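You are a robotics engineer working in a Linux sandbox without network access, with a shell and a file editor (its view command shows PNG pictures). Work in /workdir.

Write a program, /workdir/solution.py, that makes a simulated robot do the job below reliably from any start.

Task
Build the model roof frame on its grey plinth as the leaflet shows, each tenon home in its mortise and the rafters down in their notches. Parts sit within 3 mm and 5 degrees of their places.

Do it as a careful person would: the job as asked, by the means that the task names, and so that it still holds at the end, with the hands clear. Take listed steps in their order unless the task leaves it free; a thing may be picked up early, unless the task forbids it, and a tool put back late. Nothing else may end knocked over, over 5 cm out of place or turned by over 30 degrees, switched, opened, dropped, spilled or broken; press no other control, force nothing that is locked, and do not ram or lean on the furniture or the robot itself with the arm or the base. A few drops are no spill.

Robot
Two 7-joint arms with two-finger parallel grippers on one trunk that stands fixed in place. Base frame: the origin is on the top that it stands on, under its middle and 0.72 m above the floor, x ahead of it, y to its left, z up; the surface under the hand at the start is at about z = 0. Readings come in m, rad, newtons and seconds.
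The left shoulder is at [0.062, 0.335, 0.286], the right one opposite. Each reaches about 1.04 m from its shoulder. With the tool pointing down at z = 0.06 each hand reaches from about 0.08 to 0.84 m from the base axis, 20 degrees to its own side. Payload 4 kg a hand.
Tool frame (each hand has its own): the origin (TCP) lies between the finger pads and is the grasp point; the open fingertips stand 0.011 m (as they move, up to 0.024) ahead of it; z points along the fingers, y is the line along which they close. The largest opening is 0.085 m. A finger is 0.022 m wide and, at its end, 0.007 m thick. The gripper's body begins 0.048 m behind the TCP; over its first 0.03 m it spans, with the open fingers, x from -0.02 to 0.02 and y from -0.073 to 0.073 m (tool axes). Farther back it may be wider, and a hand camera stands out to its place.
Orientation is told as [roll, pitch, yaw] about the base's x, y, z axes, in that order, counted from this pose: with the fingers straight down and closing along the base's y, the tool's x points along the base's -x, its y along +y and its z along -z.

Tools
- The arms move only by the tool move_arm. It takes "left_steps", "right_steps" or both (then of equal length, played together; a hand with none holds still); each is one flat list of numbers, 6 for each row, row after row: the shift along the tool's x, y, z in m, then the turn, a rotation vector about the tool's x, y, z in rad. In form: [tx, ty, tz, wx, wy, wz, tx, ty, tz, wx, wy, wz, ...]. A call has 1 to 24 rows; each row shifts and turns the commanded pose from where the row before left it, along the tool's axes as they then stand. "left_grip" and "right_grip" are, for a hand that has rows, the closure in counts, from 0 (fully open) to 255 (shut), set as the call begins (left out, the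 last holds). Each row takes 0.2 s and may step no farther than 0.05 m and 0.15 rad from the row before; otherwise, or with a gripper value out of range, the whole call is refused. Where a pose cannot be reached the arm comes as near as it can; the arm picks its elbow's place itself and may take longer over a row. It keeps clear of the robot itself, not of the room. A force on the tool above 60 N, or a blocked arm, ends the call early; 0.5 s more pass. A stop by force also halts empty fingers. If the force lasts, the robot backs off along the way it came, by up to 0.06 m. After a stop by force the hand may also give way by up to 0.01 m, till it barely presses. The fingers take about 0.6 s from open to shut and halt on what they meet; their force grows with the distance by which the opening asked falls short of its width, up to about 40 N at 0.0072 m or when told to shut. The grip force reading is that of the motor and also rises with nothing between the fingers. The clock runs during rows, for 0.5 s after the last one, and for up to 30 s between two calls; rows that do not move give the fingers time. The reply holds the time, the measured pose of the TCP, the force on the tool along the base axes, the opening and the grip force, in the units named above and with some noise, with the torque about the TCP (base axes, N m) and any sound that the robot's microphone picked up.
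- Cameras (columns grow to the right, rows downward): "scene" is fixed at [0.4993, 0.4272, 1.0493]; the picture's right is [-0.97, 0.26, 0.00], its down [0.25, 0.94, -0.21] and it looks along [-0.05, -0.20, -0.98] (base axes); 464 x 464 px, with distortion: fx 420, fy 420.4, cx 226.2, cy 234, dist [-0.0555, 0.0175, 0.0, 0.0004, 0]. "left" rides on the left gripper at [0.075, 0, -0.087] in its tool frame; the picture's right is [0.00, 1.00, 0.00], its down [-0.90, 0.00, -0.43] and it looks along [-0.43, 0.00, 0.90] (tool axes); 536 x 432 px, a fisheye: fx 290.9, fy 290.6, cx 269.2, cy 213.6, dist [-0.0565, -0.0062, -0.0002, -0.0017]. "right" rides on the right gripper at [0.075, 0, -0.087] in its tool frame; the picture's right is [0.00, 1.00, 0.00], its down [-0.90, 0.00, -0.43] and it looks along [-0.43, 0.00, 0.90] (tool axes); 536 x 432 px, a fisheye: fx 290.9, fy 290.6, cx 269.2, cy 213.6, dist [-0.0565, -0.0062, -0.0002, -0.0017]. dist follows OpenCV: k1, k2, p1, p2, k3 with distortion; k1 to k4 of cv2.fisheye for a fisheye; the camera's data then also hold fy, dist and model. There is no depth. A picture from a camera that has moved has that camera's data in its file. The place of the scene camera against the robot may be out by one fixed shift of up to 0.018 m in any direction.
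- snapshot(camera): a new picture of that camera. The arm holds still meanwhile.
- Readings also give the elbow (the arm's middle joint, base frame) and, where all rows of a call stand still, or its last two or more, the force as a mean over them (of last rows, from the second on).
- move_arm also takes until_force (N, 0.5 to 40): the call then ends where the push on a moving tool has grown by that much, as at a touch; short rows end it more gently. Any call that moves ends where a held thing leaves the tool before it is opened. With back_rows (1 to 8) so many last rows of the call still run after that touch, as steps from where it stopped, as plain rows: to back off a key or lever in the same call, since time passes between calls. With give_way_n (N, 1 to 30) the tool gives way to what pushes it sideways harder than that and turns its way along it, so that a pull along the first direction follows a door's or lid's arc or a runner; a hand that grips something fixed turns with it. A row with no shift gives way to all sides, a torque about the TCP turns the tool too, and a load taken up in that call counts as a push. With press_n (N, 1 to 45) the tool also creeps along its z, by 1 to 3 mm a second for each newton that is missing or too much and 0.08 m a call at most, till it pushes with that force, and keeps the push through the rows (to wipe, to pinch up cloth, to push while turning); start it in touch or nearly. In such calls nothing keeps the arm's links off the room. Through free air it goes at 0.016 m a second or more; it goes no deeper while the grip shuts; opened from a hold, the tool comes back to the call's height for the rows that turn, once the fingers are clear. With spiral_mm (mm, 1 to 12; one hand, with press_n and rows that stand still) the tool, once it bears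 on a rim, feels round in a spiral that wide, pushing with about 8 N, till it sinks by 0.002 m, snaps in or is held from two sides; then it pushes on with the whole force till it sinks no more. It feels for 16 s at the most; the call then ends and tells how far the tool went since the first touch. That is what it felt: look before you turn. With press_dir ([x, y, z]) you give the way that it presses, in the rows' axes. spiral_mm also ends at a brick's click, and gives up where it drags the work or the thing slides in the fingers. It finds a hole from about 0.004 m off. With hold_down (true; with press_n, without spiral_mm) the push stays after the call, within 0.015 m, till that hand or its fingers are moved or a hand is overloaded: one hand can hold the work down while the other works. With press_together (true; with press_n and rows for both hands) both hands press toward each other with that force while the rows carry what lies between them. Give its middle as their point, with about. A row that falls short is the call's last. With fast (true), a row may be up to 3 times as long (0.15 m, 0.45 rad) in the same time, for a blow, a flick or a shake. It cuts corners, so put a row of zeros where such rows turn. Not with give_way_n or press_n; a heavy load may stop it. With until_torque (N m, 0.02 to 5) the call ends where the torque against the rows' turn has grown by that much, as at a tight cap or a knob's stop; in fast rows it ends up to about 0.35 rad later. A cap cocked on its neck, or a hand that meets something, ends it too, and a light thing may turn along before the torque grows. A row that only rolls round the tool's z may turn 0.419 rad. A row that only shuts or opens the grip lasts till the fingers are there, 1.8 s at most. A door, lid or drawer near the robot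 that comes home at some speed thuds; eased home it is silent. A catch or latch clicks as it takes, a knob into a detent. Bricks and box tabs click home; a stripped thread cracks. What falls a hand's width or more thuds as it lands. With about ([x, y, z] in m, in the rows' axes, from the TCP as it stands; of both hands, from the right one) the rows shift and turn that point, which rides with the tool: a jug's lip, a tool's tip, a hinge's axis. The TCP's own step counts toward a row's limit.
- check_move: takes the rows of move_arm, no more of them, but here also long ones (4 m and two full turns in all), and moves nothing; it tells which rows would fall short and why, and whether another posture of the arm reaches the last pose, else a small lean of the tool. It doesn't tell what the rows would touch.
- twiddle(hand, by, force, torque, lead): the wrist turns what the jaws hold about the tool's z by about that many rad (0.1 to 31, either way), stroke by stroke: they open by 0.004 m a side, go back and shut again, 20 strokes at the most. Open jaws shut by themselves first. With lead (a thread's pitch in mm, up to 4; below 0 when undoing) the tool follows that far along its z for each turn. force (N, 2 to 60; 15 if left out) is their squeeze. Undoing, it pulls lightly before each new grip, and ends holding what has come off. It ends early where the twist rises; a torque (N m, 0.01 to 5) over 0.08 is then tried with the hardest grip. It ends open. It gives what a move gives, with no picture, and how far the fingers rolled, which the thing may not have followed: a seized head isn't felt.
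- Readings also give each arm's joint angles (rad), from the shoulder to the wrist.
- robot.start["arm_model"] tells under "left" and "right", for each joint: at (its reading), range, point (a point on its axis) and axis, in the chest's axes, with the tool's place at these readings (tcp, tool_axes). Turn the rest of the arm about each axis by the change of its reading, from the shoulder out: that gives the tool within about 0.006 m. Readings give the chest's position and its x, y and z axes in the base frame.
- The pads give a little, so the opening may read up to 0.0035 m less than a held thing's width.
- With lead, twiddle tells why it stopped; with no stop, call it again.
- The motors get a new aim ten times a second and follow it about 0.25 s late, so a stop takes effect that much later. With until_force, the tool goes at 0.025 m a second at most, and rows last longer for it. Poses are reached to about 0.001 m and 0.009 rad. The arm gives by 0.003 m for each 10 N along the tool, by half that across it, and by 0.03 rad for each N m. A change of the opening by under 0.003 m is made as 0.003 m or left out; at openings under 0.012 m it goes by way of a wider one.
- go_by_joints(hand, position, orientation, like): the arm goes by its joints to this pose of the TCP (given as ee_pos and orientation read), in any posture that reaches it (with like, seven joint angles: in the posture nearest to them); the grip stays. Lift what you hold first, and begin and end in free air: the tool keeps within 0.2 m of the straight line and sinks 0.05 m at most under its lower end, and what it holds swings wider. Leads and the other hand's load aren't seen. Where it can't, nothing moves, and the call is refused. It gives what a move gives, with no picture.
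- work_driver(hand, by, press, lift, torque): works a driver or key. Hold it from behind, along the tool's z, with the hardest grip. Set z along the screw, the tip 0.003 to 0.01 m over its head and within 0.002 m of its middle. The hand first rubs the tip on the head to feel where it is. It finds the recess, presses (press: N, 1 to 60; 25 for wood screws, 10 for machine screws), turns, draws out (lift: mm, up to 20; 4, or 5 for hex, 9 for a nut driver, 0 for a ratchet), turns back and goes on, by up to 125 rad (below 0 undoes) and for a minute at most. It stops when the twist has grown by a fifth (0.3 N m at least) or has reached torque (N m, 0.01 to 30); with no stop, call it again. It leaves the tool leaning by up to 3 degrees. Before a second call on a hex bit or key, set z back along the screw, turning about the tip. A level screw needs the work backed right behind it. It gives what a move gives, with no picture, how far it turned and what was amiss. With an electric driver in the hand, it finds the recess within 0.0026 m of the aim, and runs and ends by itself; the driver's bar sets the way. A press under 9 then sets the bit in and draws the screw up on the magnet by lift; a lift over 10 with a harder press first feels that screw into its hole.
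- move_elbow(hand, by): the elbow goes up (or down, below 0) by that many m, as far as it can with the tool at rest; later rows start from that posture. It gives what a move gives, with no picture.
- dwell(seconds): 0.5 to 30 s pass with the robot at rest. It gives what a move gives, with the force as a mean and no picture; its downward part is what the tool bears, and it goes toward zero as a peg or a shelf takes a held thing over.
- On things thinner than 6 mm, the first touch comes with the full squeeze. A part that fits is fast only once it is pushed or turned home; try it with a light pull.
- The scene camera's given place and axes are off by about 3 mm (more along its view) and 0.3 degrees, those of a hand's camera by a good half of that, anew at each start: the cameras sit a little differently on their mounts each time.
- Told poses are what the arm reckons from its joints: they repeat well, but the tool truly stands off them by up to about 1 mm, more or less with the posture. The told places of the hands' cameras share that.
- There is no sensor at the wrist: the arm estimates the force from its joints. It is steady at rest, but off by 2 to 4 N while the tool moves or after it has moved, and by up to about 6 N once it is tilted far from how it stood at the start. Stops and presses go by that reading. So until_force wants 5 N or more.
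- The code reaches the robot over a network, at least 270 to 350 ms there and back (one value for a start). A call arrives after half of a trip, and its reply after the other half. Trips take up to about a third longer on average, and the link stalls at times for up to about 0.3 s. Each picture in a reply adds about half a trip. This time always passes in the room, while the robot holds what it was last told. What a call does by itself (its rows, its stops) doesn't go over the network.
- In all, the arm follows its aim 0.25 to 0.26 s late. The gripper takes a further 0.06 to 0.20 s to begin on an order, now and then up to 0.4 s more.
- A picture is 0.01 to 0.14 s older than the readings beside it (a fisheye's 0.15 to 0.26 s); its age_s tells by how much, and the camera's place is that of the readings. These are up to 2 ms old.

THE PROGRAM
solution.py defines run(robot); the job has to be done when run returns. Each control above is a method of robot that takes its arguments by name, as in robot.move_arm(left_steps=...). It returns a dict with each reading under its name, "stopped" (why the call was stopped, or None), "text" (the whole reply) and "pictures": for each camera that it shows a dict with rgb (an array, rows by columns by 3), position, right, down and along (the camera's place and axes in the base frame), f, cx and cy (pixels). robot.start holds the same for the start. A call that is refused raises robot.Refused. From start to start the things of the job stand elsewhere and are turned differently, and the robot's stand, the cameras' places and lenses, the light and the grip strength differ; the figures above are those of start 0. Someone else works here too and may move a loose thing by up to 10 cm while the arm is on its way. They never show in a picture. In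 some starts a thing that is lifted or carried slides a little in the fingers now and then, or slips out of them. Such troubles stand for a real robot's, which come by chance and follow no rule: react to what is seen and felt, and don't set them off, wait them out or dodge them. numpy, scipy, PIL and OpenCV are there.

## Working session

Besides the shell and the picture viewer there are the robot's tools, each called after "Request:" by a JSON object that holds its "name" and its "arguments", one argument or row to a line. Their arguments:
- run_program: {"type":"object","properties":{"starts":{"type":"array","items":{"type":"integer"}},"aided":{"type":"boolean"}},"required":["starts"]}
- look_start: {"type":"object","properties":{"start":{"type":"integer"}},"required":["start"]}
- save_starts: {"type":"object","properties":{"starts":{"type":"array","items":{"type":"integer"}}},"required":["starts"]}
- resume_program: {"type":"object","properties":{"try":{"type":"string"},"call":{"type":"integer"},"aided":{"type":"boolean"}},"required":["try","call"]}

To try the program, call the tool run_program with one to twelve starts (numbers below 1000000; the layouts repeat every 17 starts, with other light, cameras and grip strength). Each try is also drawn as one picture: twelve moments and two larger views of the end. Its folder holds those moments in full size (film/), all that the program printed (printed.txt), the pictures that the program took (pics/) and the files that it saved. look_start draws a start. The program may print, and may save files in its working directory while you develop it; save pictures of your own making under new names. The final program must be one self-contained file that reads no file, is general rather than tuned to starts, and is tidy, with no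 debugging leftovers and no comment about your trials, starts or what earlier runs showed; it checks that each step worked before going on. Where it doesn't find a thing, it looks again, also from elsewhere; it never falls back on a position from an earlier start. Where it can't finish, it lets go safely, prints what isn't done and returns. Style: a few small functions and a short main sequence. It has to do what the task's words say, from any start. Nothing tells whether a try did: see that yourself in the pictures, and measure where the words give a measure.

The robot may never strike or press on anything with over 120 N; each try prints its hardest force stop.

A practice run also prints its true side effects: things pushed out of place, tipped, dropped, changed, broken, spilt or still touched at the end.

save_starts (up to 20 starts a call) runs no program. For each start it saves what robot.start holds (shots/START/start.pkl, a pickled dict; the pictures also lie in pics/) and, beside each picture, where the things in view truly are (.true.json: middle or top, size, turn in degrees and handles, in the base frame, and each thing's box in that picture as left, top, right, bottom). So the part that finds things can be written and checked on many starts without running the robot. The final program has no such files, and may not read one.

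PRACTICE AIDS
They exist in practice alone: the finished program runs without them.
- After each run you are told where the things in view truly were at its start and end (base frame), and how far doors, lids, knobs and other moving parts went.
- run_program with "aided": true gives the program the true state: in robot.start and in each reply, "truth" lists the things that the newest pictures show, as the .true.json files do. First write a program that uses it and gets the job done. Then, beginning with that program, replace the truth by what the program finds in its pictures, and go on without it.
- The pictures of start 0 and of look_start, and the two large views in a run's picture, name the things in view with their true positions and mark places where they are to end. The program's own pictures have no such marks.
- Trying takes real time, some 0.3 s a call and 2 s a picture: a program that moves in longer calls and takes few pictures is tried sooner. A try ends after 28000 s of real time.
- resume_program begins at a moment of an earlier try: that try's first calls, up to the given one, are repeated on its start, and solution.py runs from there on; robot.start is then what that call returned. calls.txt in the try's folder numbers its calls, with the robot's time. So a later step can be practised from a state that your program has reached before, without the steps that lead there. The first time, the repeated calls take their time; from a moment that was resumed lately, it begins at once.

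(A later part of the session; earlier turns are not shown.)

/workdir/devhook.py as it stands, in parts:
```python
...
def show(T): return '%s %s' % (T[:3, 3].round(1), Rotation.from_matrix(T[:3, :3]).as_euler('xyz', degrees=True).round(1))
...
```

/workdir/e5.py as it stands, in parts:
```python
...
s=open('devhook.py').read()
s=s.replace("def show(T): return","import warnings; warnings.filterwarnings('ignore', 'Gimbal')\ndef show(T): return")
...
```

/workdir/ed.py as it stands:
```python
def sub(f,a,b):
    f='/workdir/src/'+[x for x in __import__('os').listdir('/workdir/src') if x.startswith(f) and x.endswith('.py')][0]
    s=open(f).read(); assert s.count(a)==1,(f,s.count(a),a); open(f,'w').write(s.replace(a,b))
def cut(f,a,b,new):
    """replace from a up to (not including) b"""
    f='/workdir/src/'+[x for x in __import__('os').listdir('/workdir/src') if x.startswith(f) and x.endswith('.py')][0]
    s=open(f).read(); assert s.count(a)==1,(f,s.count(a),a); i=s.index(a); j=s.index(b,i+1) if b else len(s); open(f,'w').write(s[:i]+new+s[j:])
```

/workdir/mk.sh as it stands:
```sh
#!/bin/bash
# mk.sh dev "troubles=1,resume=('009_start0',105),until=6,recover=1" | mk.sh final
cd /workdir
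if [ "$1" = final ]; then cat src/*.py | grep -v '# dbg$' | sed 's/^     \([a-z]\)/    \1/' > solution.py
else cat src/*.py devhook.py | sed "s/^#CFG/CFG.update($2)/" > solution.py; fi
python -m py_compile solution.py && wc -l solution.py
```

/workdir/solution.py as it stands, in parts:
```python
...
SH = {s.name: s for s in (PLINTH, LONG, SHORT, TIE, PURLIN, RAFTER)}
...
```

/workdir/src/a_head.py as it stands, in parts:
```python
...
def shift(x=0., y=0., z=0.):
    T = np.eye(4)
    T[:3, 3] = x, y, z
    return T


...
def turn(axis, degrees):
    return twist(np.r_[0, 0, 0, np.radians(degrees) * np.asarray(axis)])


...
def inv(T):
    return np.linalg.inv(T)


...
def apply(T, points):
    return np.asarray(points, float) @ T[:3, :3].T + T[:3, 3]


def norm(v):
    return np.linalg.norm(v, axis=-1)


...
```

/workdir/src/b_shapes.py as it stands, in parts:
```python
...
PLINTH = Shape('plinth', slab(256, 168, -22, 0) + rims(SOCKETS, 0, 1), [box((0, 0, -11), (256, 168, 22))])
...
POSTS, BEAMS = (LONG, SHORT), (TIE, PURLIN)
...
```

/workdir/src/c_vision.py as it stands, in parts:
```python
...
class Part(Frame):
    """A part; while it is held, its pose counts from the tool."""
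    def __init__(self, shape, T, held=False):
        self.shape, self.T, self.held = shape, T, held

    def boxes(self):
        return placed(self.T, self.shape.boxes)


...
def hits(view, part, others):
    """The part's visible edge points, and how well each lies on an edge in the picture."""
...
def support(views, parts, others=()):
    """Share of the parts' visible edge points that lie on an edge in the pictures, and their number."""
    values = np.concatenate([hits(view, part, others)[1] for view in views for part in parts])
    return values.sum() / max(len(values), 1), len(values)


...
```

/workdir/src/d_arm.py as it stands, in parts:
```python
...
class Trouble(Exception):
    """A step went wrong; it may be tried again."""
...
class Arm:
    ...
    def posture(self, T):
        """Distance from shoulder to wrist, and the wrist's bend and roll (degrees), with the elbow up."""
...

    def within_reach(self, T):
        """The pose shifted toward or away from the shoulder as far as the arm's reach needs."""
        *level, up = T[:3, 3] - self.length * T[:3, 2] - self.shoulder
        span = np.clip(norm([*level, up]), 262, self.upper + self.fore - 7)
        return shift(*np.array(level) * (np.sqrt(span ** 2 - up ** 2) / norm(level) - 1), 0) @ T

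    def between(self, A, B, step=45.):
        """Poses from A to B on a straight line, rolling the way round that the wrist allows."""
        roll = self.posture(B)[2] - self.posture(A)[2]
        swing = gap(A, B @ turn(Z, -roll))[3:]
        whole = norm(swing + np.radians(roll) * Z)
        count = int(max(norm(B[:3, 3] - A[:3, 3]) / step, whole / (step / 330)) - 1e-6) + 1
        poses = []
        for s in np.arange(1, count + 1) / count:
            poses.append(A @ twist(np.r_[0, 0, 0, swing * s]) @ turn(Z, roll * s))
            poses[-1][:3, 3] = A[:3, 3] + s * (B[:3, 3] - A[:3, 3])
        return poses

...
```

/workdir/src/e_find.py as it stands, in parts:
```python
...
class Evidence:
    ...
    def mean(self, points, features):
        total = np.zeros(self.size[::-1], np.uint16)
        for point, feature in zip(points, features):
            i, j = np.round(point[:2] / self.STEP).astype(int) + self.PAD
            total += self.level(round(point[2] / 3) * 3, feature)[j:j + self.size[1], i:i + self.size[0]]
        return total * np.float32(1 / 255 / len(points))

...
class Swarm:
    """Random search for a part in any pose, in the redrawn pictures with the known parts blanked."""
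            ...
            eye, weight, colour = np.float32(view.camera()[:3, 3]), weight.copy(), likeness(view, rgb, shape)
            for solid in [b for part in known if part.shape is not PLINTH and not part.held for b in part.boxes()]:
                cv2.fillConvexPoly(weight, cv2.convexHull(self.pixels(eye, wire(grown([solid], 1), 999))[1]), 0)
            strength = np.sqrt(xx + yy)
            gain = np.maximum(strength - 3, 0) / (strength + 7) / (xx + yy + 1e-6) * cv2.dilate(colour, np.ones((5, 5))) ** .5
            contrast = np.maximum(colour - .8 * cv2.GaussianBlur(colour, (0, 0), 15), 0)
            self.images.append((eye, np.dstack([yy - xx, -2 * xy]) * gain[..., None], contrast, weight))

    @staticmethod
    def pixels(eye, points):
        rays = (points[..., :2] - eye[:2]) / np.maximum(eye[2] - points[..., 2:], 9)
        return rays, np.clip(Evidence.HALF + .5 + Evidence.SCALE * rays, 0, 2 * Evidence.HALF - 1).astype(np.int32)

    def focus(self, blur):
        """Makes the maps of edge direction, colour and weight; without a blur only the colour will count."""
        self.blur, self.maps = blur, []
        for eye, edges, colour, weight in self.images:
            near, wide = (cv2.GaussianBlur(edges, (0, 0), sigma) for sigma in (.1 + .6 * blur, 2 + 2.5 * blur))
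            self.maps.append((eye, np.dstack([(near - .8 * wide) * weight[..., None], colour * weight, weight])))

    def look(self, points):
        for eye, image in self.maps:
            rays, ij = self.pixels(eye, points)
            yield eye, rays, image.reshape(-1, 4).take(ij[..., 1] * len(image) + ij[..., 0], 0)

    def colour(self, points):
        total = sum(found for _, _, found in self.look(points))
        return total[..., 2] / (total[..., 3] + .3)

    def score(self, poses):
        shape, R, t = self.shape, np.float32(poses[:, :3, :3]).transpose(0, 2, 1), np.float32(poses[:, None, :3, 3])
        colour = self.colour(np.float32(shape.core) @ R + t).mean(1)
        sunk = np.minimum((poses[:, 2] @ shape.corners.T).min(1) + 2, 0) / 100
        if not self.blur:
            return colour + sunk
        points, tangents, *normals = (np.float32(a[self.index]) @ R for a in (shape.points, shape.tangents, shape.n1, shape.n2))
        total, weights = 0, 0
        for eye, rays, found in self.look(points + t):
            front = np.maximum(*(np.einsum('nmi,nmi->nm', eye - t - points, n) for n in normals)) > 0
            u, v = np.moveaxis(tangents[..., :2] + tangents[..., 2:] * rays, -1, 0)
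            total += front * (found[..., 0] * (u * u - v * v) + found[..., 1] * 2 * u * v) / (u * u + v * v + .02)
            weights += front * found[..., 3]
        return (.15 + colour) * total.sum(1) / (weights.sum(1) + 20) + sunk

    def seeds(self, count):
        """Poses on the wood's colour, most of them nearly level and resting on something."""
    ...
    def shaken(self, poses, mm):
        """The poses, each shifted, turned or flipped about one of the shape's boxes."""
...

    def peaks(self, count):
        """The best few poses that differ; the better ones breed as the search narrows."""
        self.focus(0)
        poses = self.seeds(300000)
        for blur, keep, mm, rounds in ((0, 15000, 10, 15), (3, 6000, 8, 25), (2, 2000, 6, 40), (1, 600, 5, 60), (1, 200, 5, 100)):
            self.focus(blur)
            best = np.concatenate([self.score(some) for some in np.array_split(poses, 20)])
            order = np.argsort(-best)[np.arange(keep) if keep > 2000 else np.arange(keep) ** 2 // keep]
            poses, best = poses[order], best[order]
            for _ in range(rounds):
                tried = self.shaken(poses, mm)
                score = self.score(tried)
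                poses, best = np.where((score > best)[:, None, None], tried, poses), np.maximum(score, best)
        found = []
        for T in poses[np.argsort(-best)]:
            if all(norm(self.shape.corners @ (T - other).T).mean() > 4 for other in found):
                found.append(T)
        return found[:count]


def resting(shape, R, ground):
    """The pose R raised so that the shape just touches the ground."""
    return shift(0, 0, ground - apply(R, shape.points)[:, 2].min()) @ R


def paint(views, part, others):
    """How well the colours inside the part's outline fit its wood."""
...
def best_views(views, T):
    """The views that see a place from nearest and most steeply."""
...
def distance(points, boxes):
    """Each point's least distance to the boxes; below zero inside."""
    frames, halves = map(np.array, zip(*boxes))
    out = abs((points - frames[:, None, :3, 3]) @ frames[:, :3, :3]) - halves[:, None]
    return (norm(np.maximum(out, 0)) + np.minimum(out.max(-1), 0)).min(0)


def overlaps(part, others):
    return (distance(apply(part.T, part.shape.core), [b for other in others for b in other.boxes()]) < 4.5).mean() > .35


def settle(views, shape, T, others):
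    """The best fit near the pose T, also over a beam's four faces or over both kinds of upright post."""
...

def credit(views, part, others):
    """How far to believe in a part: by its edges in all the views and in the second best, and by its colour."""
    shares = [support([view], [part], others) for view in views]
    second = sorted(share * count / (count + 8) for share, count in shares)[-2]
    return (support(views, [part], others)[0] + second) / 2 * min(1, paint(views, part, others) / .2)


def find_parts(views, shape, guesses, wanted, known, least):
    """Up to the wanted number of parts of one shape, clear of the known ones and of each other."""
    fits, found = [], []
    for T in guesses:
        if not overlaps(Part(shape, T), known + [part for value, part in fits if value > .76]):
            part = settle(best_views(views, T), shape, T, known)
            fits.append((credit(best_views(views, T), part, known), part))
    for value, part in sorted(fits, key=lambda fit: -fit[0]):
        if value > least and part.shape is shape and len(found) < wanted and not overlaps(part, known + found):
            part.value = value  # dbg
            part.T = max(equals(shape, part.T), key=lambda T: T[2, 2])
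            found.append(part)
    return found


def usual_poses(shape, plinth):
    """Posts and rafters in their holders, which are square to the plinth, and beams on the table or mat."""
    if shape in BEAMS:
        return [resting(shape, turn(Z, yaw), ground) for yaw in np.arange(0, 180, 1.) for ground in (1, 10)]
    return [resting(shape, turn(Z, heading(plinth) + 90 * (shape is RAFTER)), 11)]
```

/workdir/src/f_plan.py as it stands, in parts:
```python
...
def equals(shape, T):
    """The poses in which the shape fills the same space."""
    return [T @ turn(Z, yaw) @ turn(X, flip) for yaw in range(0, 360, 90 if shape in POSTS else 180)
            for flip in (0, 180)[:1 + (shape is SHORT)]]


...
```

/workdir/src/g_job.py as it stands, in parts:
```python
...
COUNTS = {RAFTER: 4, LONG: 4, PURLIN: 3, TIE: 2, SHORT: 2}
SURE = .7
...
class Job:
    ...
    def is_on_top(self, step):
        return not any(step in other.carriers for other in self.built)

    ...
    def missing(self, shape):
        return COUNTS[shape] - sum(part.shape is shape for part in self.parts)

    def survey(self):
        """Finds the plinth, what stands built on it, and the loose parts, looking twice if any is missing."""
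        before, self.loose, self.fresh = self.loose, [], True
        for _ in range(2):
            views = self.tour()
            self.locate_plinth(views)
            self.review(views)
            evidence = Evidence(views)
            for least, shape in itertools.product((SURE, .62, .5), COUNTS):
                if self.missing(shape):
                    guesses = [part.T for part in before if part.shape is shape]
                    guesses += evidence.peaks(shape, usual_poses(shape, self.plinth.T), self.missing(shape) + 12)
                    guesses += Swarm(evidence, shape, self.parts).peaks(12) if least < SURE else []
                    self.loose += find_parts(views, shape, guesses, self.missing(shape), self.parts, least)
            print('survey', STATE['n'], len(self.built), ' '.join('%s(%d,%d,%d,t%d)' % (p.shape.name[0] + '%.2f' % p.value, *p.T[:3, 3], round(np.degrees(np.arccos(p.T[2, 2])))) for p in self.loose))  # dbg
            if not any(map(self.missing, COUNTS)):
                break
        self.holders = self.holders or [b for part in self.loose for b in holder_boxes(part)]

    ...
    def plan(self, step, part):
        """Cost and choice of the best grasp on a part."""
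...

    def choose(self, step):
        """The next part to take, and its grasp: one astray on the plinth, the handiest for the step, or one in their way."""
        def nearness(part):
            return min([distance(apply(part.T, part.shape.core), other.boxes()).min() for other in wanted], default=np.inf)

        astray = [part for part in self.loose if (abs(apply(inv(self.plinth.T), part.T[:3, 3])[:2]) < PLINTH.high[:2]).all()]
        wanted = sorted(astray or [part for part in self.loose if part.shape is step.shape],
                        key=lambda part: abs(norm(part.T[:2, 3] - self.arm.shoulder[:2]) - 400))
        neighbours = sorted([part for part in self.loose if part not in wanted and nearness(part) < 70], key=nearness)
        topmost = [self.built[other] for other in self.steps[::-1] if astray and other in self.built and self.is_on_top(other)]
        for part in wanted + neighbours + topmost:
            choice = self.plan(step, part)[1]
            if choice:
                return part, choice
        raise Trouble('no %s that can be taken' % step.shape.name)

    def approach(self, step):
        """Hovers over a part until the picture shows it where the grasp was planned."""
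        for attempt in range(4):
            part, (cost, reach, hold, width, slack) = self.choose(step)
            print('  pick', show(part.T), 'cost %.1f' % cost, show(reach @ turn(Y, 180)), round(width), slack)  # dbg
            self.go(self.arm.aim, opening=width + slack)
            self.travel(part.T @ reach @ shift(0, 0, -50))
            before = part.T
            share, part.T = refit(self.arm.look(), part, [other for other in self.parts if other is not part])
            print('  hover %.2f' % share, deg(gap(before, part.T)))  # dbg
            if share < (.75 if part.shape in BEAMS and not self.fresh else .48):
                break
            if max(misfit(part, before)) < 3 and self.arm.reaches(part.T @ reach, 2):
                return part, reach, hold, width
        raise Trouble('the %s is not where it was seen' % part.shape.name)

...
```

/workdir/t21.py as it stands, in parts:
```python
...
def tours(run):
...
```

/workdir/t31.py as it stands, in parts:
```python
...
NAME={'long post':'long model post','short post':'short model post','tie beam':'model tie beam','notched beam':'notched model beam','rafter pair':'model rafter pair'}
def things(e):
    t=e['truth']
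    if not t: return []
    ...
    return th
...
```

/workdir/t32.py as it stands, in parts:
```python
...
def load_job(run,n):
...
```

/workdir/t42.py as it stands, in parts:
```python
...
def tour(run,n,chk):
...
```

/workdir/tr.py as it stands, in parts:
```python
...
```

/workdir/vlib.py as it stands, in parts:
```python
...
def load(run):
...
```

View /workdir/v/a.png

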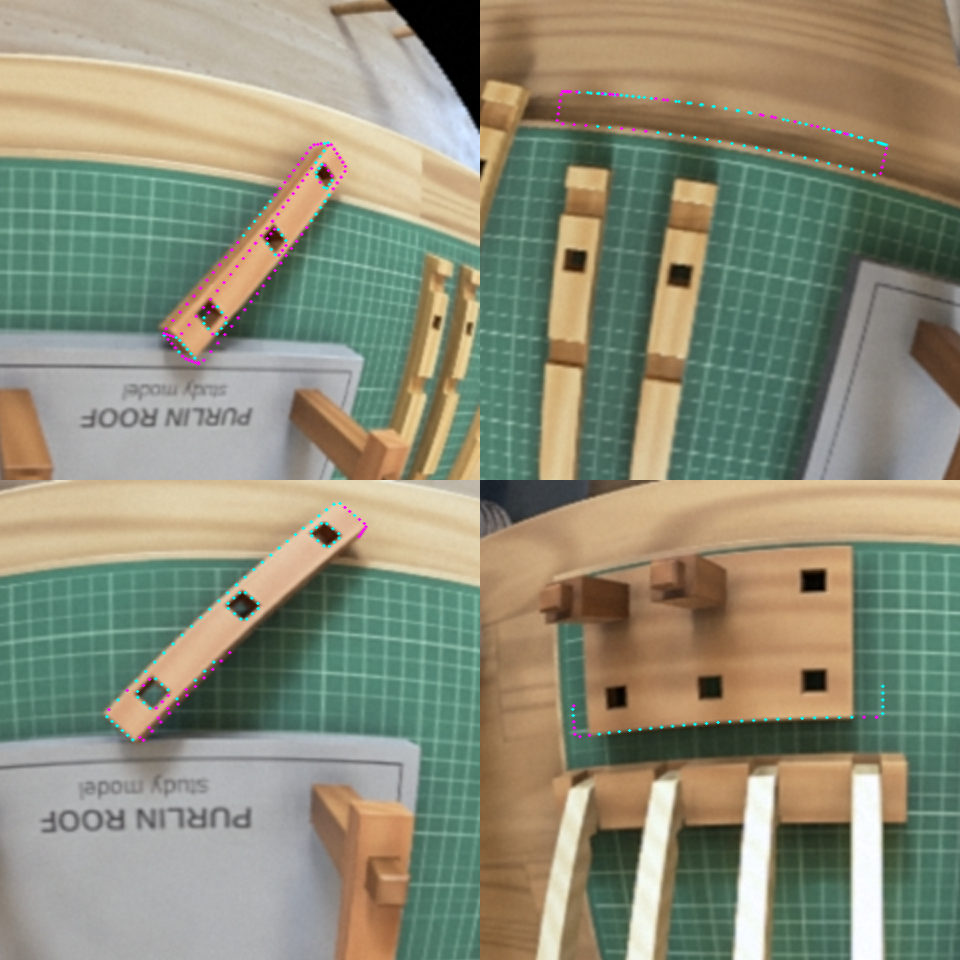

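```bash
cd /workdir; cat t21.py | head -30; cat t25.py; ls -la /tmp/tours*
```

```text
# caches the tours of a run: python t21.py RUN ; tours(run) -> job, [(n, views, truth)]
from t9 import *
import dev, os; dev.STATE={"n":0}
NAME={'long model post':LONG,'short model post':SHORT,'model tie beam':TIE,'notched model beam':PURLIN,'model rafter pair':RAFTER}
def things(t):
    if not t: return []
    t=t['things'] if isinstance(t,dict) and 'things' in t else t
    return [x for v in t.values() for x in (v['things'] if isinstance(v,dict) else v)] if isinstance(t,dict) else t
def cache(run):
    d=pickle.load(open(f'runs/{run}/log.pkl','rb')); L=d['log']; out=[]; i=1
    high=lambda e: e['read']['left_ee_pos'][2]>.165
    while i+8<=len(L):
        g=L[i:i+8]; p=np.array([e['read']['left_ee_pos'] for e in g])
        if all(map(high,g)) and p[3,0]-p[1,0]>.35 and p[4,0]-p[6,0]>.25: out.append(g); i+=8
        else: i+=1
    pickle.dump(dict(start=d['start'],scene=L[0],tours=out),open(f'/tmp/tours{run}.pkl','wb')); print(run,len(out))
def tours(run):
    if not os.path.exists(f'/tmp/tours{run}.pkl'): cache(run)
    d=pickle.load(open(f'/tmp/tours{run}.pkl','rb')); job=Job(Fake(d['start'])); e=d['scene']
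    m=find_mat(View(e['pic'],np.eye(4),Frame(camera_pose(e['pic'])))); job.mat,job.mat_size=m[0],np.array(m[1:])
    def get(k):
        g=d['tours'][k]; truth=[]
        for x in [x for e in g[::-1] for x in things(e['truth']) if x['name'] in NAME]:
            c=np.array(x['centre'])*1000
            if not any(s is NAME[x['name']] and norm(c-p)<6 for s,p,_ in truth): truth.append((NAME[x['name']],c,x['tilt']))
        return [View(e['pic'],told_tool(e['read']),job.arm.mount,e['read']['left_width']*1000) for e in g],truth
    job.locate_plinth(get(0)[0])
    return job,get,len(d['tours'])
if __name__=='__main__':
    for run in sys.argv[1:]:
# offline survey of cached tours: python t25.py RUN tours [plan]
from t21 import *
job,get,n=tours(sys.argv[1])
for k in map(int,sys.argv[2].split(',')):
    views,truth=get(k); job.tour=lambda:views; t0=time.time()
    import io,contextlib; buf=io.StringIO()
    with contextlib.redirect_stdout(buf): job.survey()
    err=lambda p: min([norm(p.T[:3,3]-c) for s,c,_ in truth if s is p.shape]+[99])
    print(k,'%.0fs'%(time.time()-t0),'built',len(job.built),'missing',[s.name for s in COUNTS if job.missing(s)],'ghost seats',max([l.split()[3] for l in buf.getvalue().split('\n') if 'seated' in l]),' '.join('%s%.2f'%(p.shape.name[0],p.value)+('(!%.0f)'%err(p))*int(err(p)>3) for p in job.loose),flush=True)
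    if len(sys.argv)>3:
        for p in job.loose:
            if p.T[2,2]<.995 and p.shape not in BEAMS or p.T[2,3]>20 and p.shape in BEAMS:
                t0=time.time(); step=[s for s in job.steps if s.shape is p.shape][0]; c,ch=job.plan(step,p)
                print('    ',show(p.T),p.shape.name,'%.0fs'%(time.time()-t0),'%.0f'%c,ch and (show(ch[1]@turn(Y,180)),ch[4]),flush=True)
-rw-r--r-- 1 agent agent 75593344 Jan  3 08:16 /tmp/tours015_start34.pkl
-rw-r--r-- 1 agent agent 75608802 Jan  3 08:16 /tmp/tours015_start39.pkl
```

```bash
cd /workdir; cat > e6.py <<'EOF'
from ed import *
cut('e','    def peaks(self, count):','def resting(','''    @staticmethod
    def ranking(poses, score, crowding):
        """The poses' order by their scores, lowered for each better pose in the same patch of the table."""
        patch = poses[:, :2, 3] // 80 @ (1, 100)
        order = np.lexsort((-score, patch))
        better = np.arange(len(order)) - np.searchsorted(patch[order], patch[order])
        return order[np.argsort(-score[order] / (1 + crowding * better))]

    def peaks(self, count):
        """The best few poses that differ; the better ones breed as the search narrows."""
        self.focus(0)
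        poses = self.seeds(300000)
        for blur, keep, mm, rounds in ((0, 15000, 10, 15), (3, 6000, 8, 25), (2, 2000, 6, 40), (1, 900, 5, 60), (1, 400, 5, 100)):
            self.focus(blur)
            best = np.concatenate([self.score(some) for some in np.array_split(poses, 20)])
            order = self.ranking(poses, best, 10 / keep)[np.arange(keep) if keep > 2000 else np.arange(keep) ** 2 // keep]
            poses, best = poses[order], best[order]
            for _ in range(rounds):
                tried = self.shaken(poses, mm)
                score = self.score(tried)
                poses, best = np.where((score > best)[:, None, None], tried, poses), np.maximum(score, best)
        kept = []
        for i in np.argsort(-best):
            if (norm(self.shape.corners @ (poses[i] - poses[kept]).transpose(0, 2, 1)).mean(1) > 4).all():
                kept.append(i)
        return list(poses[kept][self.ranking(poses[kept], best[kept], .2)[:count]])


''')
sub('g','Swarm(evidence, shape, self.parts).peaks(12)','Swarm(evidence, shape, self.parts).peaks(16)')
EOF
python e6.py; cat > t43.py <<'EOF'
# benchmark of surveys with fallen parts: python t43.py A|B tag ; logs the features of every candidate
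import dev,io,contextlib,t21,t31
from t42 import *
FE=[]; TR=[]; old=dev.credit
def credit(views,part,others):
    c=old(views,part,others); g=abs(part.shape.tangents).argmax(1); H=np.zeros((len(views),3,2))
    for i,v in enumerate(views):
        idx,val=hits(v,part,others)
        for k in range(3): H[i,k]=val[g[idx]==k].sum(),(g[idx]==k).sum()
    FE.append(dict(case=CASE,shape=part.shape.name,T=part.T.copy(),c=c,H=H,paint=paint(views,part,others),err=min([norm(part.T[:3,3]-x) for n,x in TR if n==part.shape.name]+[999]))); return c
dev.credit=credit
def go(job,views,truth,case):
    global CASE; CASE=case; TR[:]=truth; job.tour=lambda:views; t0=time.time()
    with contextlib.redirect_stdout(io.StringIO()): job.survey()
    err=lambda p: min([norm(p.T[:3,3]-c) for s,c in truth if s==p.shape.name]+[99])
    print(case,'%.0fs'%(time.time()-t0),'missing',[s.name for s in COUNTS if job.missing(s)],' '.join('%s%.2f'%(p.shape.name[0],p.value)+('(!%.0f)'%err(p))*int(err(p)>3) for p in job.loose if p.value<.72 or err(p)>3),flush=True)
def real(run,n):
    job,W=tour(run,n,n); R={v:k for k,v in t31.NAME.items()}; d=pickle.load(open(f'runs/{run}/log.pkl','rb'))
    truth=[(R[x['name']],np.array(x['centre'])*1000) for v in W for x in t31.things(v.e) if x['name'] in R]; del d
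    S=pickle.load(open(f'runs/{run}/saves.pkl','rb'))['saves']; job.loose=[Part(SH[p[0]],p[1]) for p in S[max(k for k in S if k<n)]['loose']]
    go(job,W,truth,(run,n))
def cached(run,ks):
    job,get,n=t21.tours(run)
    for k in ks:
        views,truth=get(k); go(job,views,[(s.name,c) for s,c,_ in truth],(run,k))
if __name__=='__main__':
    if sys.argv[1]=='A':
        for run,n in (('023_start49',184),('023_start49',216),('020_start38',272),('020_start40',228),('020_start40',331),('021_start47',261),('021_start46',134)): real(run,n)
        cached('015_start34',range(0,12,2))
    else:
        cached('015_start39',range(12))
    pickle.dump(FE,open(f'/tmp/fe{sys.argv[1]}{sys.argv[2]}.pkl','wb'))
EOF
export OMP_NUM_THREADS=1 OPENBLAS_NUM_THREADS=1; (python t43.py A 1 > /tmp/o1 2>&1 & python t43.py B 1 > /tmp/o2 2>&1; wait); cat /tmp/o1 /tmp/o2
```

```text
Still running in the background as job /tmp/bash_jobs.1000/822d57944775 (pid 7017).
```

```bash
cd /workdir; cat /tmp/o1 /tmp/o2 | cut -c1-200; cat > t44.py <<'EOF'
import pickle,sys,numpy as np,collections
F=sum((pickle.load(open(f'/tmp/fe{a}{sys.argv[1]}.pkl','rb')) for a in 'AB'),[])
def variants(f):
    H=f['H']; p=min(1,f['paint']/.2); tot=H.sum(0); 
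    def bal(h,k): w=h[:,1]/(h[:,1]+k); return (w*h[:,0]/np.maximum(h[:,1],1)).sum()/max(w.sum(),1e-9)
    n=H[:,:,1].sum(1); second=lambda k: np.sort([bal(h,k)*c/(c+8) for h,c in zip(H,n)])[-2]
    p1=min(1,f['paint']/.12)
    return dict(old=f['c'],bal=(bal(tot,20)+second(8))/2*p, bal_p=(bal(tot,20)+second(8))/2*p1, all=bal(tot,20)*p1*min(1,second(8)/.5), mn=(np.min((tot[:,0]+1)/(tot[:,1]+2))+tot[:,0].sum()/max(tot[:,1].sum(),1)+second(8))/3*p1)
for f in F: f['v']=variants(f)
for sh in sorted({f['shape'] for f in F}):
    print(sh)
    for k in F[0]['v']:
        T=collections.defaultdict(float); P=collections.defaultdict(float)
        for f in F:
            if f['shape']!=sh: continue
            if f['err']<3: key=(f['case'],tuple((f['T'][:3,3]//25))); T[key]=max(T[key],f['v'][k])
            elif f['err']>40: P[f['case']]=max(P[f['case']],f['v'][k])
        t=np.sort(list(T.values())); p=np.sort(list(P.values()))[::-1]
        print('  %6s true n=%d p5 %.2f p10 %.2f p25 %.2f med %.2f | phantoms'%(k,len(t),*np.percentile(t,[5,10,25,50])),p[:6].round(2))
EOF
python t44.py 1
```

```text
('023_start49', 184) 79s missing [] s0.68 s0.65
('023_start49', 216) 70s missing [] r0.75(!3) s0.71
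('020_start38', 272) 33s missing [] 
('020_start40', 228) 61s missing [] r0.70 s0.67
('020_start40', 331) 32s missing [] s0.72
('021_start47', 261) 30s missing [] 
('021_start46', 134) 147s missing ['long post'] s0.70
('015_start34', 0) 58s missing [] s0.68
('015_start34', 2) 40s missing [] s0.71
('015_start34', 4) 43s missing [] l0.71 s0.72
('015_start34', 6) 71s missing [] s0.71 r0.71
('015_start34', 8) 65s missing [] 
('015_start34', 10) 67s missing [] l0.72
('015_start39', 0) 20s missing [] r0.71 l0.72
('015_start39', 1) 62s missing [] s0.69
('015_start39', 2) 37s missing [] 
('015_start39', 3) 68s missing [] r0.72 s0.71 l0.69
('015_start39', 4) 47s missing [] s0.70 l0.64
('015_start39', 5) 83s missing [] l0.70
('015_start39', 6) 113s missing [] l0.68 s0.68 l0.72
('015_start39', 7) 58s missing [] l0.70
('015_start39', 8) 89s missing [] l0.69 l0.69
('015_start39', 9) 70s missing [] r0.71 s0.71 l0.68
('015_start39', 10) 69s missing [] l0.68 s0.69
('015_start39', 11) 70s missing [] l0.72 s0.71 r0.71 l0.72 l0.68
long post
     old true n=73 p5 0.68 p10 0.69 p25 0.73 med 0.75 | phantoms [0.69 0.59 0.57 0.57 0.56 0.55]
     bal true n=73 p5 0.65 p10 0.65 p25 0.68 med 0.70 | phantoms [0.68 0.58 0.57 0.56 0.56 0.55]
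   bal_p true n=73 p5 0.65 p10 0.65 p25 0.68 med 0.70 | phantoms [0.68 0.58 0.57 0.56 0.56 0.55]
     all true n=73 p5 0.66 p10 0.68 p25 0.70 med 0.72 | phantoms [0.7  0.63 0.57 0.56 0.56 0.55]
      mn true n=73 p5 0.62 p10 0.63 p25 0.66 med 0.68 | phantoms [0.66 0.55 0.55 0.55 0.54 0.53]
notched beam
     old true n=69 p5 0.85 p10 0.86 p25 0.88 med 0.90 | phantoms [0.57 0.57]
     bal true n=69 p5 0.79 p10 0.80 p25 0.83 med 0.85 | phantoms [0.47 0.43]
   bal_p true n=69 p5 0.79 p10 0.80 p25 0.83 med 0.85 | phantoms [0.47 0.43]
     all true n=69 p5 0.80 p10 0.81 p25 0.84 med 0.85 | phantoms [0.41 0.38]
      mn true n=69 p5 0.73 p10 0.74 p25 0.77 med 0.80 | phantoms [0.41 0.39]
rafter pair
     old true n=100 p5 0.72 p10 0.73 p25 0.76 med 0.80 | phantoms [0.68 0.52 0.52 0.5  0.48 0.48]
     bal true n=100 p5 0.69 p10 0.71 p25 0.74 med 0.78 | phantoms [0.69 0.48 0.47 0.46 0.45 0.44]
   bal_p true n=100 p5 0.69 p10 0.71 p25 0.74 med 0.78 | phantoms [0.69 0.48 0.47 0.46 0.45 0.44]
     all true n=100 p5 0.71 p10 0.72 p25 0.75 med 0.79 | phantoms [0.62 0.46 0.44 0.42 0.4  0.39]
      mn true n=100 p5 0.65 p10 0.66 p25 0.69 med 0.73 | phantoms [0.64 0.47 0.44 0.43 0.43 0.42]
short post
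     old true n=51 p5 0.51 p10 0.68 p25 0.71 med 0.73 | phantoms [0.61 0.55 0.53 0.53 0.5  0.5 ]
     bal true n=51 p5 0.52 p10 0.65 p25 0.68 med 0.71 | phantoms [0.6  0.57 0.54 0.51 0.49 0.48]
   bal_p true n=51 p5 0.52 p10 0.65 p25 0.68 med 0.71 | phantoms [0.6  0.57 0.54 0.51 0.49 0.48]
     all true n=51 p5 0.49 p10 0.68 p25 0.70 med 0.74 | phantoms [0.62 0.55 0.54 0.52 0.47 0.45]
      mn true n=51 p5 0.49 p10 0.62 p25 0.65 med 0.69 | phantoms [0.56 0.5  0.49 0.48 0.46 0.44]
tie beam
     old true n=40 p5 0.74 p10 0.77 p25 0.83 med 0.90 | phantoms [0.7  0.62 0.58 0.38 0.  ]
     bal true n=40 p5 0.72 p10 0.75 p25 0.80 med 0.87 | phantoms [0.62 0.56 0.54 0.4  0.  ]
   bal_p true n=40 p5 0.72 p10 0.75 p25 0.80 med 0.87 | phantoms [0.62 0.56 0.54 0.4  0.  ]
     all true n=40 p5 0.76 p10 0.78 p25 0.82 med 0.86 | phantoms [0.62 0.56 0.56 0.31 0.  ]
      mn true n=40 p5 0.67 p10 0.70 p25 0.73 med 0.80 | phantoms [0.59 0.51 0.51 0.43 0.  ]
```

```bash
cd /workdir; cat > e7.py <<'EOF'
from ed import *
sub('c','''        self.shape, self.T, self.held = shape, T, held
''','''        self.shape, self.T, self.held, self.trust = shape, T, held, 1.
''')
cut('e','def credit(','def usual_poses','''def credit(views, part, others):
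    """How far to believe in a part: by its edges in all the views and in the second best, and by its colour.

    Long straight edges are common, so a beam has to match better."""
    shares = [support([view], [part], others) for view in views]
    second = sorted(share * count / (count + 8) for share, count in shares)[-2]
    edges = (support(views, [part], others)[0] + second) / 2 - .08 * (part.shape in BEAMS)
    return edges * min(1, paint(views, part, others) / .17)


def find_parts(views, shape, guesses, wanted, known, least):
    """Up to the wanted number of parts of one shape, clear of the known ones and of each other."""
    fits, found = [], []
    for T in guesses:
        if not overlaps(Part(shape, T), known + [part for part in fits if part.trust > .76]):
            fits.append(settle(best_views(views, T), shape, T, known))
            fits[-1].trust = credit(best_views(views, T), fits[-1], known)
    for part in sorted(fits, key=lambda part: -part.trust):
        if part.trust > least and part.shape is shape and len(found) < wanted and not overlaps(part, known + found):
            part.T = max(equals(shape, part.T), key=lambda T: T[2, 2])
            found.append(part)
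    return found


''')
sub('g',"        for _ in range(2):\n            views = self.tour()","        for levels in ((SURE, .63), (SURE, .63, .5)):\n            views = self.tour()")
sub('g',"itertools.product((SURE, .62, .5), COUNTS)","itertools.product(levels, COUNTS)")
sub('g',"'%.2f' % p.value","'%.2f' % p.trust")
cut('g','    def choose(self, step):','    def approach','''    def choose(self, step):
        """The next part to take, and its grasp: one astray on the plinth, the handiest for the step, or one in their way."""
        def nearness(part):
            return min([distance(apply(part.T, part.shape.core), other.boxes()).min() for other in sure], default=np.inf)

        astray = [part for part in self.loose if (abs(apply(inv(self.plinth.T), part.T[:3, 3])[:2]) < PLINTH.high[:2]).all()]
        wanted = sorted(astray or [part for part in self.loose if part.shape is step.shape],
                        key=lambda part: abs(norm(part.T[:2, 3] - self.arm.shoulder[:2]) - 400))
        sure = [part for part in wanted if part.trust > .66]
        neighbours = sorted([part for part in self.loose if part not in wanted and nearness(part) < 70], key=nearness)
        topmost = [self.built[done] for done in self.steps[::-1] if astray and sure and done in self.built and self.is_on_top(done)]
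        for part in wanted + neighbours + topmost:
            choice = self.plan(step, part)[1]
            if choice:
                return part, choice
        raise Trouble('no %s that can be taken' % step.shape.name)

''')
EOF
python e7.py; sed -i 's/p\.value/p.trust/g' t43.py t25.py; grep -v -E '^  seated|^    [0-9]+ \[|carriers|mouths' runs/023_start49/debug.txt | cut -c1-260 | awk '/call 292/{f=1} f' | sed -n '9,30p'; grep -E -B12 'long post is not where' runs/023_start50/debug.txt | cut -c1-150 | grep -v seated
```

```text
STEP 5 tie beam call 305 clock 849.5 real 2034
  pick [253.7 327.   49.5] [ 0.2  0.2 -1.3] cost 4.0 [ 6.2 -0.  30.9] [  0. -20. 180.] 18 12
  hover 0.70 [ 0.15 -0.14 -0.72 -0.14  0.14  0.33]
  gripped 18.1 [-0.02 -0.1  -0.18  0.02 -0.18  0.12] [-0.3  0.1  0.2]
  destination 86.7 [445.6  54.4  29.6] [  0. -65. 179.] hold [ 6.1  0.2 30.9] [   0.1  -19.9 -180. ]
  !! 315 904.3 ['left hand out of reach, approached as far as the arm can: row 5 (row 5: joint 6 at its end (1 is at the shoulder); short by 0.01 m and 0.087 rad)'] [ 13.  66. -38.  39.   7. 117. 134.] 0.0181 [0.4654, 0.0611, 0.1974]
Trouble: out of reach
STEP 5 tie beam call 315 clock 904.3 real 2176
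  !! 317 906.2 ['left hand out of reach, approached as far as the arm can: row 1 (row 1: joint 6 at its end (1 is at the shoulder); short by 0.009 m and 0.0 rad)'] [ 14.  64. -32.  39.   3. 117. 137.] 0.0181 [0.4654, 0.0616, 0.203]
    feel 318 [0.62 0.58 0.62 0.57] [ 0.01  0.1   0.16  0.06  0.08 -0.04]
  !! 319 908.5 ['left hand out of reach, approached as far as the arm can: row 2 (row 2: joint 6 at its end (1 is at the shoulder); short by 0.019 m and 0.0 rad)'] [ 14.  64. -33.  39.   3. 117. 136.] 0.0181 [0.4661, 0.0615, 0.2085]
Trouble: out of reach
STEP 5 tie beam call 319 clock 908.5 real 2184
  !! 321 910.4 ['left hand out of reach, approached as far as the arm can: row 1 (row 1: joint 6 at its end (1 is at the shoulder); short by 0.01 m and 0.017 rad)'] [ 14.  63. -33.  40.   3. 117. 136.] 0.0181 [0.4666, 0.0622, 0.2136]
    feel 322 [0.69 0.64 0.66 0.66] [-0.62 -0.06  0.68 -0.1   0.39  0.08]
  !! 323 912.6 ['left hand out of reach, approached as far as the arm can: row 2 (row 2: joint 6 at its end (1 is at the shoulder); short by 0.031 m and 0.017 rad)'] [ 14.  63. -33.  39.   3. 118. 136.] 0.0181 [0.4676, 0.0618, 0.219]
Trouble: out of reach
STEP 5 tie beam call 323 clock 912.6 real 2192
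  !! 325 914.6 ['left hand out of reach, approached as far as the arm can: row 1 (row 1: joint 6 at its end (1 is at the shoulder); short by 0.009 m and 0.017 rad)'] [ 13.  63. -35.  39.   4. 117. 135.] 0.0181 [0.468, 0.0617, 0.2243]
  !! 327 916.6 ['left hand out of reach, approached as far as the arm can: row 2 (row 2: joint 6 at its end (1 is at the shoulder); short by 0.021 m and 0.0 rad)'] [ 13.  62. -36.  40.   4. 117. 135.] 0.0181 [0.4685, 0.0625, 0.2291]
Trouble: out of reach
STEP 5 tie beam call 327 clock 916.6 real 2199
  gripped 18.1 [-0.11 -0.08  0.53 -0.06 -0.09  0.16] [ 1.5 -1.5  1.1]
    feel 106 [0.68 0.63 0.63 0.68] [-0.45 -0.51  1.07 -0.53 -0.42  0.05]
  destination 0.0 [487.5 225.4  76. ] [-0.2 -0.  -3.3] hold [ 0.5 -2.7 29.7] [  0.5 -10.3  89.9]
    108 [-0.32 -0.99 13.12] F [1.5 0.  1. ] err [0.83 0.25 0.41] view [-0.29  0.12  0.08] 0.86
    110 [ 0.74 -1.49  1.39] F [-0.8 -0.2 13.6] err [ 0.03 -0.88 -5.92] view [-0.1   0.36  0.1 ] 0.83
    112 [ 0.28 -1.55  1.25] F [-0.8  0.  12.8] err [ 0.38 -0.97 -5.97] view [-0.29  0.44  0.12] 0.80
    114 [-0.11 -0.29 -4.7 ] F [1.5 0.6 1. ] err [0.33 0.09 0.02] view [-0.12  0.12  0.22] 0.85
    116 [-0.12 -0.17 -9.86] F [0.9 1.2 5.6] err [ 0.26 -0.24 -2.15] view [-0.49  0.38  0.27] 0.79
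STEP 3 long post call 119 clock 277.7 real 552
  pick [733.6 213.5  18. ] [-86.9  90.    0. ] cost 14.0 [-15.4   0.   30.9] [  0. -40.   0.] 18 12
  hover 0.40 [ 0.17  0.56 -0.86  0.2  -0.05  0.02]
Trouble: the long post is not where it was seen
```

```bash
cd /workdir; cat > e8.py <<'EOF'
from ed import *
cut('d','    def within_reach(self, T):','    def between(','''    def within_reach(self, T):
        """The pose shifted toward or away from the shoulder, and turned, as far as the arm's reach and wrist need."""
        for _ in range(8):
            *level, up = T[:3, 3] - self.length * T[:3, 2] - self.shoulder
            span = np.clip(norm([*level, up]), 262, self.upper + self.fore - 7)
            T = shift(*np.array(level) * (np.sqrt(span ** 2 - up ** 2) / norm(level) - 1), 0) @ T
            _, bend, roll = self.posture(T)
            if bend < 110:
                break
            T = T @ turn((np.sin(np.radians(roll)), np.cos(np.radians(roll)), 0), (bend - 109) / 2)
        return T

''')
EOF
python e8.py; cat > t45.py <<'EOF'
from t32 import *
import warnings; warnings.filterwarnings('ignore')
job=load_job('023_start49',315); a=job.arm
for dz in (0,30,80,150):
    T=shift(0,0,dz)@a.aim; W=a.within_reach(T); print(show(T@turn(Y,180)),np.round(a.posture(T)),'->',show(W@turn(Y,180)),np.round(a.posture(W),1))
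T=shift(0,0,-150)@a.aim; print(np.round(a.posture(T)))
EOF
python t45.py; grep -A8 'long post is not where' runs/023_start50/debug.txt | grep -v seated| cut -c1-150;  grep -B8 'lies \[733' runs/023_start50/debug.txt | cut -c1-150; python tr.py 023_start50 long | awk '$1>55 && $1<150' | tail -12
```

```text
[465.4  61.1 197.4] [ 4.81 44.18  6.19] [696. 120. 149.] -> [465.4  61.1 197.4] [ 1.15 38.52  5.8 ] [672.1 109.7 150.4]
[465.4  61.1 227.4] [ 4.81 44.18  6.19] [702. 124. 147.] -> [465.4  61.1 227.4] [-0.35 36.49  5.8 ] [670.4 110.  149.6]
[465.4  61.1 277.4] [ 4.81 44.18  6.19] [715. 132. 143.] -> [465.4  61.1 277.4] [-3.79 32.34  6.08] [666.5 109.4 148.2]
[465.4  61.1 347.4] [ 4.81 44.18  6.19] [739. 150. 128.] -> [454.79  65.79 347.4 ] [-9.01 28.38  7.03] [661.3 109.7 146.1]
[683. 105. 154.]
Trouble: the long post is not where it was seen
STEP 3 long post call 122 clock 286.6 real 562
survey 141 3 r0.84(385,147,66,t0) r0.81(339,150,66,t0) r0.76(293,152,66,t0) r0.74(247,155,66,t0) n0.94(775,177,17,t0) n0.87(823,174,17,t0) n0.83(922,1
  seated long post 0.21 [ 1.   -1.38  1.15 -1.97 -0.54 -0.2 ]
  seated long post 0.75 [ 0.21 -0.41 -0.17  0.3   0.08  1.09]
survey 74 1 r0.81(293,153,66,t0) r0.80(339,150,66,t0) r0.80(385,147,66,t0) r0.78(247,155,66,t0) n0.91(775,178,17,t0) n0.84(823,175,17,t1) n0.78(921,13
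STEP 1 long post call 74 clock 157.7 real 367
    feel 75 [0.43 0.28 0.28 0.43] [ 1.81 -0.05 -1.42  0.09  1.68 -0.02]
  destination 81.1 [733.2 206.2  37. ] [ 0.  65.  86.9] hold [ 0.6  0.  30.3] [0.  0.1 0. ]
    feel 78 [0.46 0.26 0.26 0.35] [-11.74   0.08  -5.54   0.09   0.02  -0.04]
  down [ 1.09  0.51  0.21 -0.07  0.31 -0.15] [ 1.3 -2.2  0.4]
  lies [733.6 213.5  18. ] [-86.9  90.    0. ]
74 157.7 long model post [388. 189. 235.] 132.0 3 tool [390.2 191.2 302.1]
78 201.2 long model post [731. 175.  79.] -3.0 68 tool [734.2 234.5 109.8]
84 218.2 long model post [731. 174.  18.] -3.0 90 tool [334.  279.7 145.2]
89 225.1 long model post [323. 280.  91.] 174.0 0 tool [325.5 279.8 122.1]
91 231.8 long model post [652. 107.  99.] 176.0 0 tool [654.  106.3 129.1]
93 234.6 long model post [651. 105.  81.] 177.0 1 tool [654.2 105.2 111.7]
95 237.0 long model post [652. 106.  76.] 177.0 1 tool [654.2 105.3 106.2]
106 255.2 long model post [275. 283.  90.] 177.0 1 tool [277.7 282.6 121.4]
108 262.4 long model post [487. 224.  98.] 86.0 1 tool [487.4 221.6 128.9]
110 265.5 long model post [488. 224.  86.] 86.0 1 tool [488.8 221.4 117.1]
114 271.1 long model post [488. 224.  81.] 86.0 1 tool [487.9 221.2 111.1]
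116 273.3 long model post [487. 224.  76.] 87.0 0 tool [487.9 221.6 105.9]
```

```bash
cd /workdir; ./mk.sh dev "troubles=10,random=[(0,1,2,3,8,9),(4,5,6,7,10),(11,12,13,14)],seed=3"
```

```text
1575 solution.py
```

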